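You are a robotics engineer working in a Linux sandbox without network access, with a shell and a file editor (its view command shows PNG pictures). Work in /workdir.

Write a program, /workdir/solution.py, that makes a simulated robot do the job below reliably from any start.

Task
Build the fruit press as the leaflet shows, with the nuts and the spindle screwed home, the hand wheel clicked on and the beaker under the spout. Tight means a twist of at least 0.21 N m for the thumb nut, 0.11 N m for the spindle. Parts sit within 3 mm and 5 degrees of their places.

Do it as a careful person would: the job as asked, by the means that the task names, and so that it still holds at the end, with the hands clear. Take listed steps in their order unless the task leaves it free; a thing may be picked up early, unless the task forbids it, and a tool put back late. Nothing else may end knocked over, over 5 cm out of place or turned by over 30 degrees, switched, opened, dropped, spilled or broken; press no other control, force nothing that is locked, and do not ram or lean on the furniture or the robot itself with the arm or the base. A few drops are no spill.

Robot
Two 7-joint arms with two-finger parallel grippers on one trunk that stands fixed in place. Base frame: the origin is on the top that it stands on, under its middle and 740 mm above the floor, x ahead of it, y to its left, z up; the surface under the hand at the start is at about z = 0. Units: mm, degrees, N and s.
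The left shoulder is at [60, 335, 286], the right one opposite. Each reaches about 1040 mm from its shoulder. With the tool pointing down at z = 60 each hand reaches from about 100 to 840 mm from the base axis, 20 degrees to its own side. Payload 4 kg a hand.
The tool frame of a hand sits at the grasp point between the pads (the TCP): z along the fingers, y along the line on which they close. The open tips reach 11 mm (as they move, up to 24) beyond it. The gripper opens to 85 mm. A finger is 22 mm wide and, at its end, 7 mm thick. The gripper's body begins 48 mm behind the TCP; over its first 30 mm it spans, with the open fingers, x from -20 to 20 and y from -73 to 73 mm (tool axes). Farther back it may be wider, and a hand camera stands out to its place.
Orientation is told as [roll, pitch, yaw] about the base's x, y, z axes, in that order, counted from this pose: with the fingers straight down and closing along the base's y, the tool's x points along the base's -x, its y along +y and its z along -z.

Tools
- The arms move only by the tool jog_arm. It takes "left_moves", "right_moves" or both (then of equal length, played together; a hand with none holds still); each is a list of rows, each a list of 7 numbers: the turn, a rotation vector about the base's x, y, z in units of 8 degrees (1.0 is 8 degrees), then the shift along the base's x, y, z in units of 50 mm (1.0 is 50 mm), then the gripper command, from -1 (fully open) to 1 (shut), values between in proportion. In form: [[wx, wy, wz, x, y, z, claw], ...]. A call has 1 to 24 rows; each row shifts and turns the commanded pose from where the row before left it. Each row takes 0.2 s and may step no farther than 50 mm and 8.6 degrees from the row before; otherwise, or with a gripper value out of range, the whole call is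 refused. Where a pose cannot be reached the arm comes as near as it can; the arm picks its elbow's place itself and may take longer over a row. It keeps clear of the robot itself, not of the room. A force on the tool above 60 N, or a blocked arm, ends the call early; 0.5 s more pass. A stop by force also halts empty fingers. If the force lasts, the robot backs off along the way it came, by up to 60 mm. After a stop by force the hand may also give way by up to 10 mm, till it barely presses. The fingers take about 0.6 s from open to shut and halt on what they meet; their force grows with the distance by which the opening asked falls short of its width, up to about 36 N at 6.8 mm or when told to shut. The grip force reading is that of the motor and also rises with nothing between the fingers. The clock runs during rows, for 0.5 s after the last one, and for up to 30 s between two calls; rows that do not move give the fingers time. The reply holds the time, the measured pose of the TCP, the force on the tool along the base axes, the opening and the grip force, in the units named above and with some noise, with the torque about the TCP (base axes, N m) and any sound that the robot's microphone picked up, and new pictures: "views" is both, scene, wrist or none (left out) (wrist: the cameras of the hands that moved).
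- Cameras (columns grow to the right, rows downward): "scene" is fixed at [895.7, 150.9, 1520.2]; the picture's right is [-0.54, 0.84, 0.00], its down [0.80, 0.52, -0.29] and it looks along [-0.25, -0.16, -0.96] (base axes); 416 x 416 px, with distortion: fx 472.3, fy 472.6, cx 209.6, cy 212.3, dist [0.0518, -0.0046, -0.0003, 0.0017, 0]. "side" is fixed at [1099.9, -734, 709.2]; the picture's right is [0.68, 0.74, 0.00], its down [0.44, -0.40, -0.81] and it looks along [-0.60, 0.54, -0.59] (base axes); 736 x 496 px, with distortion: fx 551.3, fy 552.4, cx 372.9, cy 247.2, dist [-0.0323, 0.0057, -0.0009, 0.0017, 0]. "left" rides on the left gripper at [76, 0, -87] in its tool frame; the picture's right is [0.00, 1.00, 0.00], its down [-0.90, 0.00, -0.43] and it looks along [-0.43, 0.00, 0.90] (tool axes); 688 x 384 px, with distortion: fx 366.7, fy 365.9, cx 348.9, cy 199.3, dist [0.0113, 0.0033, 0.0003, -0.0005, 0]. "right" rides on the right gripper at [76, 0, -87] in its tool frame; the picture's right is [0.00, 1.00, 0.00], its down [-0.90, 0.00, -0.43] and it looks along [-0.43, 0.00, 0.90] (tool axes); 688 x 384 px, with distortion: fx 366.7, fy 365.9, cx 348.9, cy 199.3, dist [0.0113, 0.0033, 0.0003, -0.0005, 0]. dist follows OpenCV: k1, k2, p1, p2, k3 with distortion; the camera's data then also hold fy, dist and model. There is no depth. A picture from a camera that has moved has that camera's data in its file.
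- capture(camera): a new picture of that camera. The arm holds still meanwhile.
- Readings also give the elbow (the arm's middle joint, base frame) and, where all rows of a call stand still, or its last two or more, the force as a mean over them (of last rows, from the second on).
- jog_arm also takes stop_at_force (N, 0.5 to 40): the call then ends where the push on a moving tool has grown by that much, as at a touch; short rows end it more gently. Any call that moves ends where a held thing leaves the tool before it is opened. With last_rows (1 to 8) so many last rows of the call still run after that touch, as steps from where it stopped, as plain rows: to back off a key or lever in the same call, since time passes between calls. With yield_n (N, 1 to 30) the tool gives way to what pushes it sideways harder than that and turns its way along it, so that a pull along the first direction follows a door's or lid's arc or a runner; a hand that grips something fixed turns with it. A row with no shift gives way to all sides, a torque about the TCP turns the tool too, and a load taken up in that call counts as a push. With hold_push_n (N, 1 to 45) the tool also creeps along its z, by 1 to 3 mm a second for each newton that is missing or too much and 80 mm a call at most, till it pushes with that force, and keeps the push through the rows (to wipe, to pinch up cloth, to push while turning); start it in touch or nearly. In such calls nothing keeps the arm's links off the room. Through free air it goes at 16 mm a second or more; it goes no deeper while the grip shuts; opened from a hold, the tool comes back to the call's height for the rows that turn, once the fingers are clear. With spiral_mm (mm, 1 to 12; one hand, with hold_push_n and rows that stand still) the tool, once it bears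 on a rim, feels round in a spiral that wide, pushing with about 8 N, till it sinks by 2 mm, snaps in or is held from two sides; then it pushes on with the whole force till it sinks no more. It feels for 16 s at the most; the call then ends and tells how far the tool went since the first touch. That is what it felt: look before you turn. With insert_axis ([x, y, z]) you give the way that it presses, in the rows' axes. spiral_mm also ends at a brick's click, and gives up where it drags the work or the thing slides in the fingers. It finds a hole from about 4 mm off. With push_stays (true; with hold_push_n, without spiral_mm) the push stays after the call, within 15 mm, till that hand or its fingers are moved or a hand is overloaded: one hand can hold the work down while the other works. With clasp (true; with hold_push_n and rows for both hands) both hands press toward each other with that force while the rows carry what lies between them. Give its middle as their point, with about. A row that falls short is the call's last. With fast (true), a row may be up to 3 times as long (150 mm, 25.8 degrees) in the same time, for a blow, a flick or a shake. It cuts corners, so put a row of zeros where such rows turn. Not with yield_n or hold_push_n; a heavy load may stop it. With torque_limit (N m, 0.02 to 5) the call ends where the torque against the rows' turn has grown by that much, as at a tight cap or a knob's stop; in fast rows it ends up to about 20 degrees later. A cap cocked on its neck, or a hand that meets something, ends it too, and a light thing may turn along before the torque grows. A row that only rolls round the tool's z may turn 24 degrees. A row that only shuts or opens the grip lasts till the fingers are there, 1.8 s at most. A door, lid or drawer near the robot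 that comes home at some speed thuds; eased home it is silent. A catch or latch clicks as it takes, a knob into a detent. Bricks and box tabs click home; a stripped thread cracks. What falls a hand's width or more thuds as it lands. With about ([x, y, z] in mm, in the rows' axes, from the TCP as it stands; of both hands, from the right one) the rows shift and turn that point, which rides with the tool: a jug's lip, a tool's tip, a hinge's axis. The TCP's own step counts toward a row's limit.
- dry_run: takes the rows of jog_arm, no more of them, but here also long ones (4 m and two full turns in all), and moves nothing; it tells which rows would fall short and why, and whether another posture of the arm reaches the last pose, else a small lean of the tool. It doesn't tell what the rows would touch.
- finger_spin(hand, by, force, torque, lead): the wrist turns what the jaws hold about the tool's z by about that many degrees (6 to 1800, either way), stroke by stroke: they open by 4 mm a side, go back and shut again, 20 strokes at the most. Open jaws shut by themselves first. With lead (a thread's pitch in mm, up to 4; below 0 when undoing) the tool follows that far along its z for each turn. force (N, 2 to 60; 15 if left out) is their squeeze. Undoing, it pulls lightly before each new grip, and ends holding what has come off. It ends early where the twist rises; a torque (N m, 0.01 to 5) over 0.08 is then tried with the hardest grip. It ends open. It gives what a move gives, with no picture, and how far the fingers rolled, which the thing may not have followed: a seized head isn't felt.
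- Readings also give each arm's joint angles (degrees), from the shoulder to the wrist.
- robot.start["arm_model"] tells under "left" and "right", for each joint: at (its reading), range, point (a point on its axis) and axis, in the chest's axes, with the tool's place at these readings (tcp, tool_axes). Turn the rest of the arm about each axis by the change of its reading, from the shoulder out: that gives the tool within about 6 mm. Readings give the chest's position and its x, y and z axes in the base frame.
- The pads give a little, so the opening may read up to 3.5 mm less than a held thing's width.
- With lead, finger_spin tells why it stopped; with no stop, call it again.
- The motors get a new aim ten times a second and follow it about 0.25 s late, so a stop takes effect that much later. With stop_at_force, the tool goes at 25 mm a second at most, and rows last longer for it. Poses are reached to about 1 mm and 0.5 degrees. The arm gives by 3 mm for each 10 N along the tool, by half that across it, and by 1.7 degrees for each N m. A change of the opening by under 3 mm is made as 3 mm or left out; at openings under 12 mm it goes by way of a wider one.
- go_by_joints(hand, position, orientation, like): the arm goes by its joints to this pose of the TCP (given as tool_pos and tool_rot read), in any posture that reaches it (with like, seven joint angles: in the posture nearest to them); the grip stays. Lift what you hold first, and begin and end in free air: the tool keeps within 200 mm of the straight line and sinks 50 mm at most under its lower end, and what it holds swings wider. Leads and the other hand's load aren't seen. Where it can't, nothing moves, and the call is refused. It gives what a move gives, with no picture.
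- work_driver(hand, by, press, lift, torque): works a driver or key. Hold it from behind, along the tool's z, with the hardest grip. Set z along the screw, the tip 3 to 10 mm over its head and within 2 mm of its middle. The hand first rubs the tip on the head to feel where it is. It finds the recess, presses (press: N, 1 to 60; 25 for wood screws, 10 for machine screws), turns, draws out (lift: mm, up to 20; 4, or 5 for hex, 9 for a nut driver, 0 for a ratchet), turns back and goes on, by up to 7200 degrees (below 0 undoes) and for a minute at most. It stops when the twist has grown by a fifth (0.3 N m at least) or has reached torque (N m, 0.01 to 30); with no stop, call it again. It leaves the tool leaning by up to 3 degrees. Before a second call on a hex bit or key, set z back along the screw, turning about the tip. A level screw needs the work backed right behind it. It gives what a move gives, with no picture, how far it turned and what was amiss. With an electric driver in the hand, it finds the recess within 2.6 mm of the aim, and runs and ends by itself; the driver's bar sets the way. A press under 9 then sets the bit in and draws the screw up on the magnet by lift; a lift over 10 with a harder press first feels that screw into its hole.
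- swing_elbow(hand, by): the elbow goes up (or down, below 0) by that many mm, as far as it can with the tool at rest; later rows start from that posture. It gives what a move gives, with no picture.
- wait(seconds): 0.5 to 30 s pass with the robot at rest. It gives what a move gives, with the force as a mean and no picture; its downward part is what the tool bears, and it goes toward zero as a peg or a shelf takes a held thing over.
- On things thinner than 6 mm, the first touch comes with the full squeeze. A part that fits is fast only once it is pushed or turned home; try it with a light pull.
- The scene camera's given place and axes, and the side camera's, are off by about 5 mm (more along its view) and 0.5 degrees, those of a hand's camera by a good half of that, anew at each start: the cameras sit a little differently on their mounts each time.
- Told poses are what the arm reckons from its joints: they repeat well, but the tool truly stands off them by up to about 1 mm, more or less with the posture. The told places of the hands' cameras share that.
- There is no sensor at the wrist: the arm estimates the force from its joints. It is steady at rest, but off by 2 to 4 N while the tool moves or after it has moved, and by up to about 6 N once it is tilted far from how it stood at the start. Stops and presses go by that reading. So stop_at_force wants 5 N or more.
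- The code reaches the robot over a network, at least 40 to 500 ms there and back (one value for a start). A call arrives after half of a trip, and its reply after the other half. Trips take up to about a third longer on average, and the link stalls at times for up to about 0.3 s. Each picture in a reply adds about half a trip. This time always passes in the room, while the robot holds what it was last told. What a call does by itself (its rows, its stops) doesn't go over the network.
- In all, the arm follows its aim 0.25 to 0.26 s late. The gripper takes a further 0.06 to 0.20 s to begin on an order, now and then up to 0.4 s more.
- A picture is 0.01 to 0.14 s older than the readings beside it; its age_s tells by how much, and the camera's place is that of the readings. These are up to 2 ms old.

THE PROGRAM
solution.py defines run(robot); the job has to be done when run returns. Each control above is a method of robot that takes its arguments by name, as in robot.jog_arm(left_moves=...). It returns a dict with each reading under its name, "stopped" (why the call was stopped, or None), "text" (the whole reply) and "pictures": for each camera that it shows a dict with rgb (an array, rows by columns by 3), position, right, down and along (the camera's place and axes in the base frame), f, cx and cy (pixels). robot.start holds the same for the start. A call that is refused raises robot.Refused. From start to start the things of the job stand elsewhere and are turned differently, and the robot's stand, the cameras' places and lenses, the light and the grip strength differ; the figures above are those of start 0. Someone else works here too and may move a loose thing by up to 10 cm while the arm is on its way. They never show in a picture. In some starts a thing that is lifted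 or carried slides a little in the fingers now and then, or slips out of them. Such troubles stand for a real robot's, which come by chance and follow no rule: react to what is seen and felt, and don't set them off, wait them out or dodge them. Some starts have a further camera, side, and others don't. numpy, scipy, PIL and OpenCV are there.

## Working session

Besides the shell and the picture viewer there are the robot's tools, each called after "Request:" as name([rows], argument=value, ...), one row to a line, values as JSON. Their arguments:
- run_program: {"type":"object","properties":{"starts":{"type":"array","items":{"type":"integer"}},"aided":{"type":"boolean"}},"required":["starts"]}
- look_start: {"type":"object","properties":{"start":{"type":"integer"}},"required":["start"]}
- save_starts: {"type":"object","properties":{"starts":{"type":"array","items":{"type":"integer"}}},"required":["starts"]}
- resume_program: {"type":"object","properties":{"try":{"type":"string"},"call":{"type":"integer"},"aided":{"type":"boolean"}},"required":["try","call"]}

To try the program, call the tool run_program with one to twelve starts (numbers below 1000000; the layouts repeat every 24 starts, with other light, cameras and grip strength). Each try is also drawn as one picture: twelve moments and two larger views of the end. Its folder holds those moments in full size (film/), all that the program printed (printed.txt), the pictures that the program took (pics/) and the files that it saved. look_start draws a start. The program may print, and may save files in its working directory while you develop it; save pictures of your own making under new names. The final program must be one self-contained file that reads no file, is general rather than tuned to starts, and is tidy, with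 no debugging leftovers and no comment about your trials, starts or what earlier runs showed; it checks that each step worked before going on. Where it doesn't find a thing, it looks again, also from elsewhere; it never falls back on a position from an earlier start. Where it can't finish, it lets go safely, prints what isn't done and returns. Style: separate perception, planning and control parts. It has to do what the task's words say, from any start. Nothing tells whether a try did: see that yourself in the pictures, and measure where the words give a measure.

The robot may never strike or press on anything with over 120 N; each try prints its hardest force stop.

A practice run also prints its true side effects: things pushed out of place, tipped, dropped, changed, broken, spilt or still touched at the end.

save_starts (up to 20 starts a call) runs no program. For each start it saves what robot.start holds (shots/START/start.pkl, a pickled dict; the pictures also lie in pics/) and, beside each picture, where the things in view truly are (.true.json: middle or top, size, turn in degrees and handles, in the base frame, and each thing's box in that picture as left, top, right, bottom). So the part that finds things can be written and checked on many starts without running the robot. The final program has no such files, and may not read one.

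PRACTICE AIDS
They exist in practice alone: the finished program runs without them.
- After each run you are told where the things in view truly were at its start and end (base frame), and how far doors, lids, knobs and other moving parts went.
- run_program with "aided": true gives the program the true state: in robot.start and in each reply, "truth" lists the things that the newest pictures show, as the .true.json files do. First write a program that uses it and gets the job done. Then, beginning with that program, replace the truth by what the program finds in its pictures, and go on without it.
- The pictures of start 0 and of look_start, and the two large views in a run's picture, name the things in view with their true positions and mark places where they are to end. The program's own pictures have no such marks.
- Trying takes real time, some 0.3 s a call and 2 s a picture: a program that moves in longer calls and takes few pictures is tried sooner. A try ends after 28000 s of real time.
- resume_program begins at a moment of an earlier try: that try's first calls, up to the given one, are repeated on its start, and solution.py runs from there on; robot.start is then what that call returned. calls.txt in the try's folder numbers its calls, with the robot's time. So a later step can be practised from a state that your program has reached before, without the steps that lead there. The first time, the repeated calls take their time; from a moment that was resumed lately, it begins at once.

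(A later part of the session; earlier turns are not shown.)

Request:
run_program(starts=[72,73,74,75,76,77,78,79,80,81,82,83])

```text
start 72: the program ran to its end; ended at 1381 s after 357 calls; force stops 0; side effects: none; picture: runs/016_start72/film.png
truly, at the start (base frame, mm): fruit press base middle [402.0, -80.0, 123.0], turned 133.0 degrees; stave middle [778.0, -250.0, 57.0], turned -40.0 degrees; stave middle [739.0, -216.0, 57.0], turned -40.0 degrees; stave middle [699.0, -183.0, 57.0], turned -40.0 degrees; stave middle [660.0, -149.0, 57.0], turned -40.0 degrees; stave middle [742.0, -293.0, 57.0], turned -40.0 degrees; stave middle [703.0, -259.0, 57.0], turned -40.0 degrees; stave middle [663.0, -225.0, 57.0], turned -40.0 degrees; stave middle [623.0, -192.0, 57.0], turned -40.0 degrees; black hoop middle [226.0, 31.0, 8.0], turned 137.0 degrees; brass hoop middle [510.0, -269.0, 8.0], turned 140.0 degrees; plunger middle [577.0, -403.0, 51.0], turned 159.0 degrees; cross beam middle [270.0, 264.0, 10.0], turned 137.0 degrees; juice beaker middle [462.0, 70.0, 24.0], turned 139.0 degrees; thumb nut middle [384.0, 133.0, 12.0], turned 119.0 degrees; thumb nut middle [305.0, 128.0, 12.0], turned 123.0 degrees
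truly, at the end (base frame, mm): fruit press base middle [402.0, -80.0, 123.0], turned 133.0 degrees; stave middle [416.0, -137.0, 127.0], turned -137.0 degrees; stave middle [346.0, -63.0, 127.0], turned 44.0 degrees; stave middle [344.0, -135.0, 127.0], turned 133.0 degrees; stave middle [432.0, -102.0, 127.0], turned -91.0 degrees; stave middle [419.0, -65.0, 127.0], turned -47.0 degrees; stave middle [382.0, -49.0, 127.0], turned -2.0 degrees; stave middle [330.0, -99.0, 127.0], turned 88.0 degrees; stave middle [380.0, -151.0, 127.0], turned 179.0 degrees; black hoop middle [382.0, -100.0, 118.0], turned 133.0 degrees; brass hoop middle [382.0, -100.0, 162.0], turned 134.0 degrees; plunger middle [381.0, -100.0, 141.0], turned -152.0 degrees; cross beam middle [381.0, -100.0, 225.0], turned -46.0 degrees; juice beaker middle [462.0, 70.0, 24.0], turned 139.0 degrees; thumb nut middle [451.0, -174.0, 247.0], turned 61.0 degrees; thumb nut middle [311.0, -26.0, 247.0], turned 79.0 degrees
285 Trying again, as no arm can take the spindle to its place.
290 Trying again, as no arm can take the spindle to its place.
296 Trying again, as no arm can take the spindle to its place.
302 Trying again, as no arm can take the spindle to its place.
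308 Trying again, as no arm can take the spindle to its place.
314 Trying again, as no arm can take the spindle to its place.
320 Trying again, as no arm can take the spindle to its place.
326 Trying again, as no arm can take the spindle to its place.
332 Trying again, as no arm can take the spindle to its place.
338 Trying again, as no arm can take the spindle to its place.
344 Trying again, as no arm can take the spindle to its place.
356 Giving up, as the spindle could not be put in its place.
357 Not fitted: spindle, wheel, beaker.
built 14 calls 357 real 3456 cpu 290

start 73: the program ran to its end; ended at 1599 s after 353 calls; force stops 0; side effects: none; picture: runs/016_start73/film.png
truly, at the start (base frame, mm): fruit press base middle [552.0, 243.0, 123.0], turned 94.0 degrees; stave middle [741.0, -93.0, 57.0], turned -81.0 degrees; stave middle [733.0, -42.0, 57.0], turned -81.0 degrees; stave middle [724.0, 10.0, 57.0], turned -81.0 degrees; stave middle [716.0, 61.0, 57.0], turned -81.0 degrees; stave middle [686.0, -102.0, 57.0], turned -81.0 degrees; stave middle [678.0, -51.0, 57.0], turned -81.0 degrees; stave middle [669.0, 0.0, 57.0], turned -81.0 degrees; stave middle [661.0, 52.0, 57.0], turned -81.0 degrees; black hoop middle [419.0, 460.0, 8.0], turned 85.0 degrees; brass hoop middle [510.0, 30.0, 8.0], turned 88.0 degrees; plunger middle [508.0, -103.0, 51.0], turned 64.0 degrees; cross beam middle [710.0, 575.0, 10.0], turned 90.0 degrees; juice beaker middle [739.0, 316.0, 24.0], turned 56.0 degrees; thumb nut middle [599.0, 479.0, 12.0], turned 98.0 degrees; thumb nut middle [645.0, 422.0, 12.0], turned 81.0 degrees
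truly, at the end (base frame, mm): fruit press base middle [552.0, 243.0, 123.0], turned 94.0 degrees; stave middle [526.0, 190.0, 127.0], turned -176.0 degrees; stave middle [519.0, 292.0, 127.0], turned 4.0 degrees; stave middle [471.0, 237.0, 127.0], turned 94.0 degrees; stave middle [561.0, 207.0, 127.0], turned -131.0 degrees; stave middle [573.0, 245.0, 127.0], turned -86.0 degrees; stave middle [556.0, 279.0, 127.0], turned -41.0 degrees; stave middle [484.0, 274.0, 127.0], turned 49.0 degrees; stave middle [489.0, 202.0, 127.0], turned 139.0 degrees; black hoop middle [522.0, 241.0, 118.0], turned 94.0 degrees; brass hoop middle [523.0, 240.0, 162.0], turned 94.0 degrees; plunger middle [521.0, 240.0, 141.0], turned 97.0 degrees; cross beam middle [523.0, 241.0, 225.0], turned -86.0 degrees; juice beaker middle [629.0, 248.0, 36.0], turned 149.0 degrees; thumb nut middle [515.0, 342.0, 247.0], turned 61.0 degrees; thumb nut middle [529.0, 139.0, 247.0], turned 25.0 degrees
237 Trying again, as the nut is not where it should be.
353 The press is built.
built 17 calls 353 real 3719 cpu 229

start 74: the program ran to its end; ended at 1521 s after 388 calls; force stops 0; side effects: none; picture: runs/016_start74/film.png
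truly, at the start (base frame, mm): fruit press base middle [521.0, 249.0, 123.0], turned 103.0 degrees; stave middle [731.0, -137.0, 57.0], turned -100.0 degrees; stave middle [740.0, -86.0, 57.0], turned -100.0 degrees; stave middle [749.0, -34.0, 57.0], turned -100.0 degrees; stave middle [758.0, 17.0, 57.0], turned -100.0 degrees; stave middle [676.0, -127.0, 57.0], turned -100.0 degrees; stave middle [685.0, -76.0, 57.0], turned -100.0 degrees; stave middle [693.0, -25.0, 57.0], turned -100.0 degrees; stave middle [702.0, 26.0, 57.0], turned -100.0 degrees; black hoop middle [476.0, 478.0, 8.0], turned 89.0 degrees; brass hoop middle [525.0, 14.0, 8.0], turned 90.0 degrees; plunger middle [538.0, -151.0, 51.0], turned 106.0 degrees; cross beam middle [732.0, 587.0, 10.0], turned 94.0 degrees; juice beaker middle [707.0, 245.0, 24.0], turned 61.0 degrees; thumb nut middle [699.0, 408.0, 12.0], turned 110.0 degrees; thumb nut middle [670.0, 512.0, 12.0], turned 80.0 degrees
truly, at the end (base frame, mm): fruit press base middle [521.0, 249.0, 123.0], turned 103.0 degrees; stave middle [504.0, 193.0, 127.0], turned -167.0 degrees; stave middle [482.0, 293.0, 127.0], turned 13.0 degrees; stave middle [542.0, 253.0, 127.0], turned -77.0 degrees; stave middle [449.0, 270.0, 127.0], turned 57.0 degrees; stave middle [443.0, 232.0, 127.0], turned 103.0 degrees; stave middle [465.0, 199.0, 127.0], turned 148.0 degrees; stave middle [520.0, 286.0, 127.0], turned -33.0 degrees; stave middle [536.0, 215.0, 127.0], turned -122.0 degrees; black hoop middle [492.0, 243.0, 118.0], turned 102.0 degrees; brass hoop middle [493.0, 243.0, 162.0], turned 102.0 degrees; plunger middle [491.0, 243.0, 141.0], turned 133.0 degrees; cross beam middle [492.0, 243.0, 225.0], turned -78.0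 degrees; juice beaker middle [595.0, 265.0, 36.0], turned 164.0 degrees; thumb nut middle [515.0, 143.0, 247.0], turned 66.0 degrees; thumb nut middle [470.0, 342.0, 247.0], turned 35.0 degrees
339 Trying again, as the left arm does not get to where it is sent.
341 Trying again, as the left arm does not get to where it is sent.
388 The press is built.
built 17 calls 388 real 3707 cpu 230

start 75: the program ran to its end; ended at 1876 s after 449 calls; force stops 0; side effects: none; picture: runs/016_start75/film.png
truly, at the start (base frame, mm): fruit press base middle [586.0, 243.0, 123.0], turned 91.0 degrees; stave middle [726.0, -103.0, 57.0], turned -95.0 degrees; stave middle [730.0, -52.0, 57.0], turned -95.0 degrees; stave middle [735.0, 0.0, 57.0], turned -95.0 degrees; stave middle [739.0, 52.0, 57.0], turned -95.0 degrees; stave middle [670.0, -98.0, 57.0], turned -95.0 degrees; stave middle [674.0, -47.0, 57.0], turned -95.0 degrees; stave middle [679.0, 5.0, 57.0], turned -95.0 degrees; stave middle [683.0, 57.0, 57.0], turned -95.0 degrees; black hoop middle [495.0, 447.0, 8.0], turned 90.0 degrees; brass hoop middle [481.0, 41.0, 8.0], turned 90.0 degrees; plunger middle [429.0, -110.0, 51.0], turned 103.0 degrees; cross beam middle [748.0, 542.0, 10.0], turned 87.0 degrees; juice beaker middle [737.0, 355.0, 24.0], turned 88.0 degrees; thumb nut middle [674.0, 433.0, 12.0], turned 106.0 degrees; thumb nut middle [629.0, 485.0, 12.0], turned 93.0 degrees
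truly, at the end (base frame, mm): fruit press base middle [586.0, 243.0, 123.0], turned 91.0 degrees; stave middle [558.0, 191.0, 127.0], turned -179.0 degrees; stave middle [556.0, 293.0, 127.0], turned 1.0 degrees; stave middle [608.0, 244.0, 127.0], turned -89.0 degrees; stave middle [522.0, 206.0, 127.0], turned 136.0 degrees; stave middle [506.0, 241.0, 127.0], turned 92.0 degrees; stave middle [592.0, 279.0, 127.0], turned -43.0 degrees; stave middle [594.0, 207.0, 127.0], turned -134.0 degrees; stave middle [520.0, 278.0, 127.0], turned 46.0 degrees; black hoop middle [557.0, 243.0, 118.0], turned 92.0 degrees; brass hoop middle [557.0, 243.0, 162.0], turned 92.0 degrees; plunger middle [556.0, 244.0, 141.0], turned 134.0 degrees; cross beam middle [557.0, 242.0, 225.0], turned -89.0 degrees; juice beaker middle [662.0, 244.0, 36.0], turned 31.0 degrees; thumb nut middle [559.0, 140.0, 247.0], turned 39.0 degrees; thumb nut middle [555.0, 344.0, 247.0], turned 135.0 degrees
36 Trying again, as the base is not where it should be.
272 Trying again, as the left arm was stopped: stopped in row 9 (left hand): the held thing left the tool; the commanded pose is now t
333 Trying again, as the left arm was stopped: stopped in row 1 (left hand): the held thing left the tool; the commanded pose is now t
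449 The press is built.
built 17 calls 449 real 4555 cpu 296

start 76: the program ran to its end; ended at 1548 s after 357 calls; force stops 0; side effects: none; picture: runs/016_start76/film.png
truly, at the start (base frame, mm): fruit press base middle [566.0, 271.0, 123.0], turned 89.0 degrees; stave middle [735.0, -123.0, 57.0], turned -83.0 degrees; stave middle [729.0, -71.0, 57.0], turned -83.0 degrees; stave middle [722.0, -20.0, 57.0], turned -83.0 degrees; stave middle [715.0, 32.0, 57.0], turned -83.0 degrees; stave middle [680.0, -130.0, 57.0], turned -83.0 degrees; stave middle [673.0, -78.0, 57.0], turned -83.0 degrees; stave middle [666.0, -27.0, 57.0], turned -83.0 degrees; stave middle [660.0, 25.0, 57.0], turned -83.0 degrees; black hoop middle [509.0, 490.0, 8.0], turned 91.0 degrees; brass hoop middle [471.0, 9.0, 8.0], turned 90.0 degrees; plunger middle [446.0, -135.0, 51.0], turned 64.0 degrees; cross beam middle [724.0, 580.0, 10.0], turned 91.0 degrees; juice beaker middle [742.0, 321.0, 24.0], turned 64.0 degrees; thumb nut middle [736.0, 422.0, 12.0], turned 112.0 degrees; thumb nut middle [647.0, 466.0, 12.0], turned 76.0 degrees
truly, at the end (base frame, mm): fruit press base middle [566.0, 271.0, 123.0], turned 89.0 degrees; stave middle [536.0, 221.0, 127.0], turned 179.0 degrees; stave middle [538.0, 323.0, 127.0], turned -1.0 degrees; stave middle [485.0, 273.0, 127.0], turned 89.0 degrees; stave middle [572.0, 235.0, 127.0], turned -136.0 degrees; stave middle [588.0, 271.0, 127.0], turned -91.0 degrees; stave middle [573.0, 307.0, 127.0], turned -46.0 degrees; stave middle [501.0, 309.0, 127.0], turned 44.0 degrees; stave middle [500.0, 237.0, 127.0], turned 134.0 degrees; black hoop middle [536.0, 271.0, 118.0], turned 89.0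 degrees; brass hoop middle [537.0, 272.0, 162.0], turned 89.0 degrees; plunger middle [535.0, 271.0, 141.0], turned 108.0 degrees; cross beam middle [537.0, 271.0, 225.0], turned -91.0 degrees; juice beaker middle [642.0, 270.0, 36.0], turned -28.0 degrees; thumb nut middle [534.0, 170.0, 247.0], turned 50.0 degrees; thumb nut middle [539.0, 374.0, 247.0], turned 29.0 degrees
203 Trying again, as the plunger is not held as it should be.
357 The press is built.
built 17 calls 357 real 3949 cpu 208

start 77: the program ran to its end; ended at 1424 s after 349 calls; force stops 0; side effects: none; picture: runs/016_start77/film.png
truly, at the start (base frame, mm): fruit press base middle [507.0, 258.0, 123.0], turned 90.0 degrees; stave middle [723.0, -30.0, 57.0], turned -97.0 degrees; stave middle [730.0, 22.0, 57.0], turned -97.0 degrees; stave middle [737.0, 73.0, 57.0], turned -97.0 degrees; stave middle [743.0, 125.0, 57.0], turned -97.0 degrees; stave middle [668.0, -23.0, 57.0], turned -97.0 degrees; stave middle [674.0, 29.0, 57.0], turned -97.0 degrees; stave middle [681.0, 80.0, 57.0], turned -97.0 degrees; stave middle [688.0, 132.0, 57.0], turned -97.0 degrees; black hoop middle [503.0, 470.0, 8.0], turned 85.0 degrees; brass hoop middle [503.0, 36.0, 8.0], turned 80.0 degrees; plunger middle [502.0, -119.0, 51.0], turned 61.0 degrees; cross beam middle [726.0, 595.0, 10.0], turned 81.0 degrees; juice beaker middle [747.0, 279.0, 24.0], turned 96.0 degrees; thumb nut middle [653.0, 331.0, 12.0], turned 72.0 degrees; thumb nut middle [657.0, 428.0, 12.0], turned 128.0 degrees
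truly, at the end (base frame, mm): fruit press base middle [507.0, 258.0, 123.0], turned 90.0 degrees; stave middle [478.0, 207.0, 127.0], turned 180.0 degrees; stave middle [478.0, 309.0, 127.0], turned -1.0 degrees; stave middle [529.0, 258.0, 127.0], turned -90.0 degrees; stave middle [427.0, 258.0, 127.0], turned 90.0 degrees; stave middle [514.0, 294.0, 127.0], turned -45.0 degrees; stave middle [514.0, 222.0, 127.0], turned -135.0 degrees; stave middle [441.0, 294.0, 127.0], turned 45.0 degrees; stave middle [442.0, 222.0, 127.0], turned 135.0 degrees; black hoop middle [477.0, 258.0, 118.0], turned 90.0 degrees; brass hoop middle [478.0, 258.0, 162.0], turned 90.0 degrees; plunger middle [477.0, 259.0, 141.0], turned 90.0 degrees; cross beam middle [478.0, 258.0, 225.0], turned -90.0 degrees; juice beaker middle [583.0, 257.0, 36.0], turned 6.0 degrees; thumb nut middle [478.0, 360.0, 247.0], turned 31.0 degrees; thumb nut middle [477.0, 156.0, 247.0], turned 55.0 degrees
254 Trying again, as the nut is not where it should be.
349 The press is built.
built 17 calls 349 real 3711 cpu 220

start 78: the program ran to its end; ended at 1835 s after 460 calls; force stops 0; side effects: none; picture: runs/016_start78/film.png
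truly, at the start (base frame, mm): fruit press base middle [561.0, 263.0, 123.0], turned 88.0 degrees; stave middle [703.0, -108.0, 57.0], turned -95.0 degrees; stave middle [708.0, -56.0, 57.0], turned -95.0 degrees; stave middle [713.0, -4.0, 57.0], turned -95.0 degrees; stave middle [718.0, 48.0, 57.0], turned -95.0 degrees; stave middle [647.0, -102.0, 57.0], turned -95.0 degrees; stave middle [652.0, -51.0, 57.0], turned -95.0 degrees; stave middle [657.0, 1.0, 57.0], turned -95.0 degrees; stave middle [662.0, 53.0, 57.0], turned -95.0 degrees; black hoop middle [471.0, 509.0, 8.0], turned 84.0 degrees; brass hoop middle [440.0, 37.0, 8.0], turned 102.0 degrees; plunger middle [561.0, -113.0, 51.0], turned 73.0 degrees; cross beam middle [717.0, 603.0, 10.0], turned 85.0 degrees; juice beaker middle [746.0, 222.0, 24.0], turned 71.0 degrees; thumb nut middle [721.0, 449.0, 12.0], turned 66.0 degrees; thumb nut middle [592.0, 497.0, 12.0], turned 99.0 degrees
truly, at the end (base frame, mm): fruit press base middle [561.0, 263.0, 123.0], turned 88.0 degrees; stave middle [530.0, 213.0, 127.0], turned 178.0 degrees; stave middle [533.0, 315.0, 127.0], turned -1.0 degrees; stave middle [582.0, 262.0, 127.0], turned -92.0 degrees; stave middle [568.0, 299.0, 127.0], turned -47.0 degrees; stave middle [481.0, 265.0, 127.0], turned 88.0 degrees; stave middle [566.0, 227.0, 127.0], turned -137.0 degrees; stave middle [496.0, 301.0, 127.0], turned 43.0 degrees; stave middle [494.0, 229.0, 127.0], turned 134.0 degrees; black hoop middle [531.0, 264.0, 118.0], turned 88.0 degrees; brass hoop middle [532.0, 263.0, 162.0], turned 88.0 degrees; plunger middle [531.0, 264.0, 141.0], turned 117.0 degrees; cross beam middle [532.0, 265.0, 225.0], turned -92.0 degrees; juice beaker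 middle [637.0, 260.0, 36.0], turned -22.0 degrees; thumb nut middle [528.0, 162.0, 247.0], turned 5.0 degrees; thumb nut middle [534.0, 366.0, 247.0], turned -112.0 degrees
239 Trying again, as the left arm was stopped: stopped in row 6 (left hand): the held thing left the tool; the commanded pose is now t
282 Trying again, as the left arm was stopped: stopped in row 24 (left hand): the held thing left the tool; the commanded pose is now 
301 Trying again, as the left arm was stopped: stopped in row 12 (left hand): the held thing left the tool; the commanded pose is now 
322 Trying again, as the left arm was stopped: stopped in row 11 (left hand): the held thing left the tool; the commanded pose is now 
460 The press is built.
built 17 calls 460 real 4255 cpu 371

start 79: the program ran to its end; ended at 1372 s after 337 calls; force stops 0; side effects: none; picture: runs/016_start79/film.png
truly, at the start (base frame, mm): fruit press base middle [507.0, 251.0, 123.0], turned 83.0 degrees; stave middle [745.0, -75.0, 57.0], turned -86.0 degrees; stave middle [741.0, -24.0, 57.0], turned -86.0 degrees; stave middle [737.0, 28.0, 57.0], turned -86.0 degrees; stave middle [733.0, 80.0, 57.0], turned -86.0 degrees; stave middle [689.0, -80.0, 57.0], turned -86.0 degrees; stave middle [685.0, -28.0, 57.0], turned -86.0 degrees; stave middle [681.0, 24.0, 57.0], turned -86.0 degrees; stave middle [677.0, 76.0, 57.0], turned -86.0 degrees; black hoop middle [442.0, 468.0, 8.0], turned 88.0 degrees; brass hoop middle [473.0, 27.0, 8.0], turned 90.0 degrees; plunger middle [493.0, -140.0, 51.0], turned 86.0 degrees; cross beam middle [732.0, 547.0, 10.0], turned 98.0 degrees; juice beaker middle [734.0, 342.0, 24.0], turned 102.0 degrees; thumb nut middle [664.0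, 322.0, 12.0], turned 97.0 degrees; thumb nut middle [667.0, 507.0, 12.0], turned 93.0 degrees
truly, at the end (base frame, mm): fruit press base middle [507.0, 251.0, 123.0], turned 83.0 degrees; stave middle [471.0, 205.0, 127.0], turned 172.0 degrees; stave middle [484.0, 305.0, 127.0], turned -7.0 degrees; stave middle [427.0, 261.0, 127.0], turned 82.0 degrees; stave middle [508.0, 214.0, 127.0], turned -142.0 degrees; stave middle [528.0, 248.0, 127.0], turned -98.0 degrees; stave middle [518.0, 286.0, 127.0], turned -53.0 degrees; stave middle [446.0, 295.0, 127.0], turned 37.0 degrees; stave middle [437.0, 224.0, 127.0], turned 128.0 degrees; black hoop middle [478.0, 255.0, 118.0], turned 83.0 degrees; brass hoop middle [478.0, 254.0, 162.0], turned 82.0 degrees; plunger middle [478.0, 254.0, 141.0], turned 123.0 degrees; cross beam middle [478.0, 254.0, 225.0], turned -97.0 degrees; juice beaker middle [582.0, 242.0, 36.0], turned 4.0 degrees; thumb nut middle [491.0, 356.0, 247.0], turned 83.0 degrees; thumb nut middle [464.0, 154.0, 247.0], turned 30.0 degrees
337 The press is built.
built 17 calls 337 real 3506 cpu 198

start 80: the program ran to its end; ended at 1789 s after 493 calls; force stops 0; side effects: none; picture: runs/016_start80/film.png
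truly, at the start (base frame, mm): fruit press base middle [563.0, 274.0, 123.0], turned 91.0 degrees; stave middle [757.0, -94.0, 57.0], turned -79.0 degrees; stave middle [748.0, -43.0, 57.0], turned -79.0 degrees; stave middle [738.0, 8.0, 57.0], turned -79.0 degrees; stave middle [728.0, 59.0, 57.0], turned -79.0 degrees; stave middle [702.0, -105.0, 57.0], turned -79.0 degrees; stave middle [693.0, -54.0, 57.0], turned -79.0 degrees; stave middle [683.0, -3.0, 57.0], turned -79.0 degrees; stave middle [673.0, 48.0, 57.0], turned -79.0 degrees; black hoop middle [493.0, 492.0, 8.0], turned 94.0 degrees; brass hoop middle [497.0, 24.0, 8.0], turned 97.0 degrees; plunger middle [515.0, -138.0, 51.0], turned 112.0 degrees; cross beam middle [737.0, 528.0, 10.0], turned 98.0 degrees; juice beaker middle [732.0, 290.0, 24.0], turned 95.0 degrees; thumb nut middle [611.0, 438.0, 12.0], turned 92.0 degrees; thumb nut middle [638.0, 494.0, 12.0], turned 76.0 degrees
truly, at the end (base frame, mm): fruit press base middle [563.0, 274.0, 123.0], turned 91.0 degrees; stave middle [535.0, 223.0, 127.0], turned -179.0 degrees; stave middle [533.0, 324.0, 127.0], turned 1.0 degrees; stave middle [483.0, 272.0, 127.0], turned 91.0 degrees; stave middle [570.0, 238.0, 127.0], turned -133.0 degrees; stave middle [585.0, 274.0, 127.0], turned -89.0 degrees; stave middle [569.0, 310.0, 127.0], turned -44.0 degrees; stave middle [497.0, 308.0, 127.0], turned 46.0 degrees; stave middle [499.0, 237.0, 127.0], turned 137.0 degrees; black hoop middle [534.0, 273.0, 118.0], turned 91.0 degrees; brass hoop middle [534.0, 273.0, 162.0], turned 91.0 degrees; plunger middle [533.0, 273.0, 141.0], turned 143.0 degrees; cross beam middle [534.0, 273.0, 225.0], turned -89.0 degrees; juice beaker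 middle [732.0, 290.0, 24.0], turned 95.0 degrees; thumb nut middle [532.0, 375.0, 247.0], turned 53.0 degrees; thumb nut middle [536.0, 171.0, 247.0], turned 22.0 degrees
308 Trying again, as the left arm does not get to where it is sent.
310 Trying again, as the left arm does not get to where it is sent.
333 Trying again, as the left arm does not get to where it is sent.
335 Trying again, as the left arm does not get to where it is sent.
357 Trying again, as the left arm does not get to where it is sent.
359 Trying again, as the left arm does not get to where it is sent.
382 Trying again, as the left arm does not get to where it is sent.
384 Trying again, as the left arm does not get to where it is sent.
406 Trying again, as the left arm does not get to where it is sent.
408 Trying again, as the left arm does not get to where it is sent.
432 Trying again, as the left arm does not get to where it is sent.
491 Giving up, as the wheel could not be put in its place.
493 Not fitted: wheel, beaker.
built 15 calls 493 real 4290 cpu 255

start 81: the program ran to its end; ended at 1618 s after 414 calls; force stops 0; side effects: none; picture: runs/016_start81/film.png
truly, at the start (base frame, mm): fruit press base middle [560.0, 255.0, 123.0], turned 100.0 degrees; stave middle [739.0, -123.0, 57.0], turned -90.0 degrees; stave middle [739.0, -71.0, 57.0], turned -90.0 degrees; stave middle [739.0, -19.0, 57.0], turned -90.0 degrees; stave middle [740.0, 33.0, 57.0], turned -90.0 degrees; stave middle [683.0, -122.0, 57.0], turned -90.0 degrees; stave middle [683.0, -70.0, 57.0], turned -90.0 degrees; stave middle [683.0, -18.0, 57.0], turned -90.0 degrees; stave middle [684.0, 34.0, 57.0], turned -90.0 degrees; black hoop middle [483.0, 489.0, 8.0], turned 96.0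 degrees; brass hoop middle [508.0, 11.0, 8.0], turned 94.0 degrees; plunger middle [595.0, -134.0, 51.0], turned 107.0 degrees; cross beam middle [723.0, 576.0, 10.0], turned 91.0 degrees; juice beaker middle [734.0, 354.0, 24.0], turned 100.0 degrees; thumb nut middle [659.0, 439.0, 12.0], turned 98.0 degrees; thumb nut middle [666.0, 512.0, 12.0], turned 64.0 degrees
truly, at the end (base frame, mm): fruit press base middle [560.0, 255.0, 123.0], turned 100.0 degrees; stave middle [539.0, 199.0, 127.0], turned -171.0 degrees; stave middle [523.0, 300.0, 127.0], turned 10.0 degrees; stave middle [481.0, 242.0, 127.0], turned 99.0 degrees; stave middle [501.0, 208.0, 127.0], turned 145.0 degrees; stave middle [581.0, 258.0, 127.0], turned -80.0 degrees; stave middle [561.0, 291.0, 127.0], turned -36.0 degrees; stave middle [573.0, 220.0, 127.0], turned -125.0 degrees; stave middle [490.0, 279.0, 127.0], turned 55.0 degrees; black hoop middle [531.0, 249.0, 118.0], turned 100.0 degrees; brass hoop middle [532.0, 249.0, 162.0], turned 100.0 degrees; plunger middle [530.0, 249.0, 141.0], turned 146.0 degrees; cross beam middle [531.0, 250.0, 225.0], turned -81.0 degrees; juice beaker middle [636.0, 267.0, 36.0], turned 49.0 degrees; thumb nut middle [514.0, 350.0, 247.0], turned 64.0 degrees; thumb nut middle [548.0, 149.0, 247.0], turned 1.0 degrees
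326 Trying again, as the left arm does not get to where it is sent.
328 Trying again, as the left arm does not get to where it is sent.
359 Trying again, as the left arm does not get to where it is sent.
361 Trying again, as the left arm does not get to where it is sent.
414 The press is built.
built 17 calls 414 real 3923 cpu 228

start 82: the program ran to its end; ended at 1512 s after 338 calls; force stops 0; side effects: none; picture: runs/016_start82/film.png
truly, at the start (base frame, mm): fruit press base middle [534.0, 249.0, 123.0], turned 79.0 degrees; stave middle [742.0, -88.0, 57.0], turned -81.0 degrees; stave middle [734.0, -37.0, 57.0], turned -81.0 degrees; stave middle [725.0, 15.0, 57.0], turned -81.0 degrees; stave middle [717.0, 66.0, 57.0], turned -81.0 degrees; stave middle [687.0, -97.0, 57.0], turned -81.0 degrees; stave middle [678.0, -46.0, 57.0], turned -81.0 degrees; stave middle [670.0, 6.0, 57.0], turned -81.0 degrees; stave middle [662.0, 57.0, 57.0], turned -81.0 degrees; black hoop middle [455.0, 505.0, 8.0], turned 109.0 degrees; brass hoop middle [511.0, 33.0, 8.0], turned 91.0 degrees; plunger middle [488.0, -103.0, 51.0], turned 83.0 degrees; cross beam middle [732.0, 587.0, 10.0], turned 85.0 degrees; juice beaker middle [708.0, 246.0, 24.0], turned 90.0 degrees; thumb nut middle [722.0, 427.0, 12.0], turned 79.0 degrees; thumb nut middle [648.0, 458.0, 12.0], turned 63.0 degrees
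truly, at the end (base frame, mm): fruit press base middle [534.0, 249.0, 123.0], turned 79.0 degrees; stave middle [496.0, 205.0, 127.0], turned 169.0 degrees; stave middle [514.0, 304.0, 127.0], turned -11.0 degrees; stave middle [455.0, 264.0, 127.0], turned 79.0 degrees; stave middle [534.0, 212.0, 127.0], turned -145.0 degrees; stave middle [555.0, 245.0, 127.0], turned -101.0 degrees; stave middle [547.0, 284.0, 127.0], turned -56.0 degrees; stave middle [477.0, 296.0, 127.0], turned 34.0 degrees; stave middle [463.0, 226.0, 127.0], turned 124.0 degrees; black hoop middle [505.0, 255.0, 118.0], turned 79.0 degrees; brass hoop middle [505.0, 254.0, 162.0], turned 79.0 degrees; plunger middle [504.0, 255.0, 141.0], turned 116.0 degrees; cross beam middle [505.0, 255.0, 225.0], turned 79.0 degrees; juice beaker middle [609.0, 235.0, 36.0], turned 169.0 degrees; thumb nut middle [486.0, 154.0, 247.0], turned 8.0 degrees; thumb nut middle [524.0, 355.0, 247.0], turned 24.0 degrees
338 The press is built.
built 17 calls 338 real 3580 cpu 196

start 83: the program ran to its end; ended at 1808 s after 455 calls; force stops 0; side effects: none; picture: runs/016_start83/film.png
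truly, at the start (base frame, mm): fruit press base middle [547.0, 244.0, 123.0], turned 92.0 degrees; stave middle [746.0, -116.0, 57.0], turned -77.0 degrees; stave middle [735.0, -66.0, 57.0], turned -77.0 degrees; stave middle [723.0, -15.0, 57.0], turned -77.0 degrees; stave middle [711.0, 36.0, 57.0], turned -77.0 degrees; stave middle [692.0, -129.0, 57.0], turned -77.0 degrees; stave middle [680.0, -78.0, 57.0], turned -77.0 degrees; stave middle [668.0, -28.0, 57.0], turned -77.0 degrees; stave middle [657.0, 23.0, 57.0], turned -77.0 degrees; black hoop middle [411.0, 451.0, 8.0], turned 86.0 degrees; brass hoop middle [495.0, 31.0, 8.0], turned 85.0 degrees; plunger middle [550.0, -132.0, 51.0], turned 98.0 degrees; cross beam middle [731.0, 544.0, 10.0], turned 89.0 degrees; juice beaker middle [728.0, 229.0, 24.0], turned 83.0 degrees; thumb nut middle [670.0, 414.0, 12.0], turned 83.0 degrees; thumb nut middle [596.0, 438.0, 12.0], turned 113.0 degrees
truly, at the end (base frame, mm): fruit press base middle [547.0, 244.0, 123.0], turned 92.0 degrees; stave middle [519.0, 192.0, 127.0], turned -178.0 degrees; stave middle [516.0, 294.0, 127.0], turned 2.0 degrees; stave middle [467.0, 242.0, 127.0], turned 92.0 degrees; stave middle [555.0, 208.0, 127.0], turned -133.0 degrees; stave middle [569.0, 245.0, 127.0], turned -88.0 degrees; stave middle [552.0, 281.0, 127.0], turned -44.0 degrees; stave middle [480.0, 277.0, 127.0], turned 47.0 degrees; stave middle [483.0, 206.0, 127.0], turned 137.0 degrees; black hoop middle [517.0, 243.0, 118.0], turned 92.0 degrees; brass hoop middle [518.0, 243.0, 162.0], turned 92.0 degrees; plunger middle [517.0, 243.0, 141.0], turned 130.0 degrees; cross beam middle [518.0, 243.0, 225.0], turned -88.0 degrees; juice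 beaker middle [623.0, 246.0, 36.0], turned -171.0 degrees; thumb nut middle [521.0, 141.0, 247.0], turned 29.0 degrees; thumb nut middle [514.0, 345.0, 247.0], turned 75.0 degrees
310 Trying again, as the left arm does not get to where it is sent.
312 Trying again, as the left arm does not get to where it is sent.
334 Trying again, as the left arm does not get to where it is sent.
336 Trying again, as the left arm does not get to where it is sent.
358 Trying again, as the left arm does not get to where it is sent.
360 Trying again, as the left arm does not get to where it is sent.
382 Trying again, as the left arm does not get to where it is sent.
384 Trying again, as the left arm does not get to where it is sent.
406 Trying again, as the left arm does not get to where it is sent.
408 Trying again, as the left arm does not get to where it is sent.
455 The press is built.
built 17 calls 455 real 4376 cpu 226
```

```bash
cd /workdir/dev; cat lg.sh; ./lg.sh 016_start80 296 338 260 | grep -av "fit#"
```

```text
#!/bin/bash
# lg.sh RUN from to : log lines between calls
f=$(ls -d /workdir/runs/$1* | head -1)/log.txt
awk -v a=$2 -v b=$3 '/^[0-9]+ /{n=$1} n>=a&&n<=b' $f | tr -d "'" | sed 's/, /,/g; s/  */ /g; s/\[ /[/g; s/{views: wrist}/LOOK/; s/stop_at_force: /f/' | cut -c1-${4:-200}
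296 t1323 l jog19 p[643.3,603.6,97.0] r[-0.2,-0.1,-153.0] F[-0.8,0.0,1.9] w85.1 J -26 57 -3 54 3 69 -3
297 t1324 l jog1 LOOK p[643.2,603.6,97.1] r[-0.2,-0.1,-153.0] F[-0.7,-0.2,2.0] w85.1 J -26 57 -3 54 3 69 -3
298 t1326 l jog4 p[641.6,605.0,57.6] r[-0.2,-0.1,-153.5] F[0.2,2.5,1.1] w71.2 J -27 59 -3 57 3 64 -3
299 t1327 l jog1 LOOK p[641.5,604.9,58.0] r[-0.2,-0.1,-153.5] F[-0.4,2.4,1.0] w71.2 J -27 59 -3 57 3 64 -3
300 t1329 l jog7 {f9} p[641.4,605.3,26.7] r[0.1,0.2,-154.1] F[-1.1,0.2,2.0] w71.2 J -28 61 -5 58 5 61 -3
301 t1331 l jog1 p[641.3,604.7,27.0] r[0.1,0.3,-154.1] F[-1.4,0.5,1.5] w57.3 J -27 61 -5 58 5 60 -3
## grip wheel 57.3
302 t1333 l jog6 {f20} p[640.9,604.4,57.4] r[0.1,0.3,-154.1] F[-0.7,1.3,-0.3] w57.3 J -27 59 -5 57 4 64 -3
303 t1340 l jog24 p[598.4,472.2,301.8] r[-0.9,3.3,-176.0] F[-0.5,0.5,-0.1] w57.3 J -20 33 -10 63 6 81 7
304 t1343 l jog15 p[534.5,273.5,348.2] r[0.1,0.2,151.0] F[-1.0,1.7,0.2] w57.3 J -6 24 -22 70 9 87 15
305 t1344 l jog1 LOOK p[534.8,273.9,347.8] r[0.2,0.2,151.1] F[-0.7,1.6,0.5] w57.3 J -7 24 -22 70 9 87 15
306 t1349 l jog6 p[534.9,273.0,308.6] r[0.0,0.5,151.6] F[-1.1,-1.1,0.8] w57.3 J -7 25 -21 76 9 80 14
307 t1352 l jog10 {f7} p[534.8,272.7,289.8] r[-0.1,0.5,151.6] F[-1.5,-0.4,3.6] w57.3 J -7 25 -21 79 9 77 14
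## touched False -2.0
308 t1354 l jog8 {f30} p[535.6,271.8,282.8] r[-0.3,1.2,151.9] F[-7.8,0.6,29.3] w56.8 heard: snap J -7 25 -21 80 9 75 14
## Trying again,as the left arm does not get to where it is sent.
==== step 15 wheel EMPTY at call 308 cpu 198
309 t1355 l jog3 p[535.6,271.7,282.4] r[-0.3,1.3,151.9] F[-6.7,1.1,29.0] w56.8 J -7 25 -21 81 9 74 14
310 t1361 l jog24 p[519.7,485.6,164.0] r[0.3,-0.2,-164.8] F[-1.1,-0.1,0.3] w56.8 heard: pop J -24 32 -8 91 4 58 0
## Trying again,as the left arm does not get to where it is sent.
==== step 15 wheel EMPTY at call 310 cpu 198
311 t1362 l jog3 p[519.7,485.6,163.8] r[0.3,-0.2,-164.8] F[-1.1,-0.3,0.4] w56.8 J -24 32 -8 91 4 58 0
312 t1366 l jog13 p[520.5,484.1,62.3] r[-0.1,0.4,177.4] F[-1.2,0.1,1.4] w56.8 J -25 41 -10 97 9 42 13
313 t1367 l jog1 LOOK p[520.6,484.0,62.7] r[-0.1,0.5,177.4] F[-1.1,0.2,1.5] w56.8 J -25 41 -10 97 9 42 13
314 t1369 l jog6 p[521.3,483.8,31.5] r[-0.1,0.9,178.7] F[-1.0,0.0,1.7] w56.8 J -24 44 -9 99 10 37 12
315 t1371 l jog12 {f7} p[521.8,483.7,21.0] r[-0.1,0.9,178.7] F[-2.0,-0.9,0.6] w56.8 STOP7: force J -24 45 -8 99 10 36 12
316 t1372 l jog1 p[521.8,483.7,20.9] r[-0.1,0.9,178.7] F[-2.1,-0.6,0.0] w71.2 J -24 45 -8 99 10 36 12
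317 t1374 l jog5 p[521.5,483.6,56.6] r[-0.1,1.0,178.7] F[-0.6,1.3,0.4] w71.5 J -25 42 -9 98 9 40 12
318 t1375 l jog4 p[520.1,483.7,97.9] r[-0.2,0.3,177.8] F[-2.3,-0.1,-0.1] w71.5 J -25 38 -10 96 8 47 14
319 t1376 l jog1 LOOK p[520.0,483.7,97.4] r[-0.2,0.3,177.8] F[-2.0,-0.1,0.2] w71.2 J -25 38 -10 96 8 47 14
## seated wheel True [0.6 -0. -0.7] [0. -0.2 -0.1]
==== step 15 wheel TRANSFER at call 319 cpu 199
## PLAN wheel left 0.09 57.5 0.0 base
320 t1384 l jog11 p[520.0,484.5,97.4] r[-0.2,0.2,177.3] F[0.0,0.5,1.1] w85.1 J -25 38 -10 96 8 47 14
321 t1385 l jog1 LOOK p[520.0,484.4,96.4] r[-0.1,0.1,177.3] F[-0.9,-0.2,1.3] w85.1 J -25 38 -10 96 8 47 14
322 t1386 l jog4 p[520.9,483.6,57.4] r[0.0,-0.1,176.9] F[-1.4,0.6,0.9] w71.2 J -24 42 -9 97 9 42 14
323 t1387 l jog1 LOOK p[521.2,483.7,57.8] r[0.0,-0.1,176.9] F[-1.4,0.6,0.8] w71.2 J -24 42 -9 97 9 42 14
324 t1390 l jog7 {f9} p[521.1,484.1,27.0] r[0.0,-0.1,176.8] F[-0.9,2.1,0.7] w71.2 J -24 45 -8 98 10 38 14
325 t1392 l jog1 p[520.8,484.0,27.2] r[0.0,-0.1,176.8] F[-0.9,2.2,1.2] w57.3 J -24 45 -8 98 10 38 14
## grip wheel 57.3
326 t1394 l jog7 {f20} p[521.3,483.7,62.3] r[0.0,0.0,176.8] F[-0.9,0.4,-1.4] w57.3 J -24 41 -9 97 9 43 14
327 t1400 l jog24 p[532.3,296.1,347.8] r[0.0,-0.1,-152.7] F[-1.8,0.4,0.2] w57.3 J -2 23 -10 71 4 87 -34
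328 t1401 l jog2 p[532.9,272.8,347.1] r[0.0,-0.2,-149.0] F[-0.8,1.1,0.3] w57.3 J 1 23 -10 70 4 87 -41
329 t1402 l jog1 LOOK p[533.3,273.2,347.7] r[0.1,-0.2,-149.0] F[-0.9,0.9,-0.7] w57.3 J 1 23 -10 70 4 87 -41
330 t1406 l jog6 p[534.9,273.8,308.9] r[0.3,0.2,-148.5] F[-0.5,0.3,0.6] w57.3 J 1 24 -9 76 4 80 -41
331 t1407 l jog1 p[534.6,272.5,308.9] r[0.3,0.2,-148.5] F[0.4,0.6,1.0] w57.3 J 1 24 -9 76 4 80 -41
332 t1410 l jog11 {f7} p[534.6,272.8,289.6] r[0.0,0.4,-148.5] F[-0.5,-0.1,3.2] w57.3 J 1 24 -9 79 4 77 -42
## touched False -2.1
333 t1412 l jog8 {f30} p[535.5,273.0,283.5] r[0.4,1.3,-148.3] F[-4.9,-0.5,30.6] w56.8 heard: snap J 1 24 -9 81 4 74 -42
## Trying again,as the left arm does not get to where it is sent.
==== step 15 wheel EMPTY at call 333 cpu 208
334 t1414 l jog3 p[535.5,273.0,283.2] r[0.4,1.3,-148.3] F[-4.8,-0.5,30.2] w56.8 J 1 24 -9 81 4 74 -42
335 t1420 l jog24 p[519.5,484.1,163.9] r[-0.3,-0.7,-150.3] F[-1.3,1.3,1.0] w56.8 heard: pop J -22 32 -5 90 3 58 -14
## Trying again,as the left arm does not get to where it is sent.
==== step 15 wheel EMPTY at call 335 cpu 209
336 t1421 l jog3 p[519.3,484.1,163.6] r[-0.3,-0.8,-150.3] F[-1.3,1.4,0.7] w56.8 J -22 32 -5 90 3 58 -14
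337 t1425 l jog15 p[520.6,484.4,62.4] r[0.1,0.2,177.3] F[-0.9,1.8,1.1] w56.8 J -26 41 -11 97 10 42 13
338 t1426 l jog1 LOOK p[520.4,484.4,62.8] r[0.1,0.3,177.3] F[-1.1,1.9,1.1] w56.8 J -26 41 -11 97 10 42 13
```

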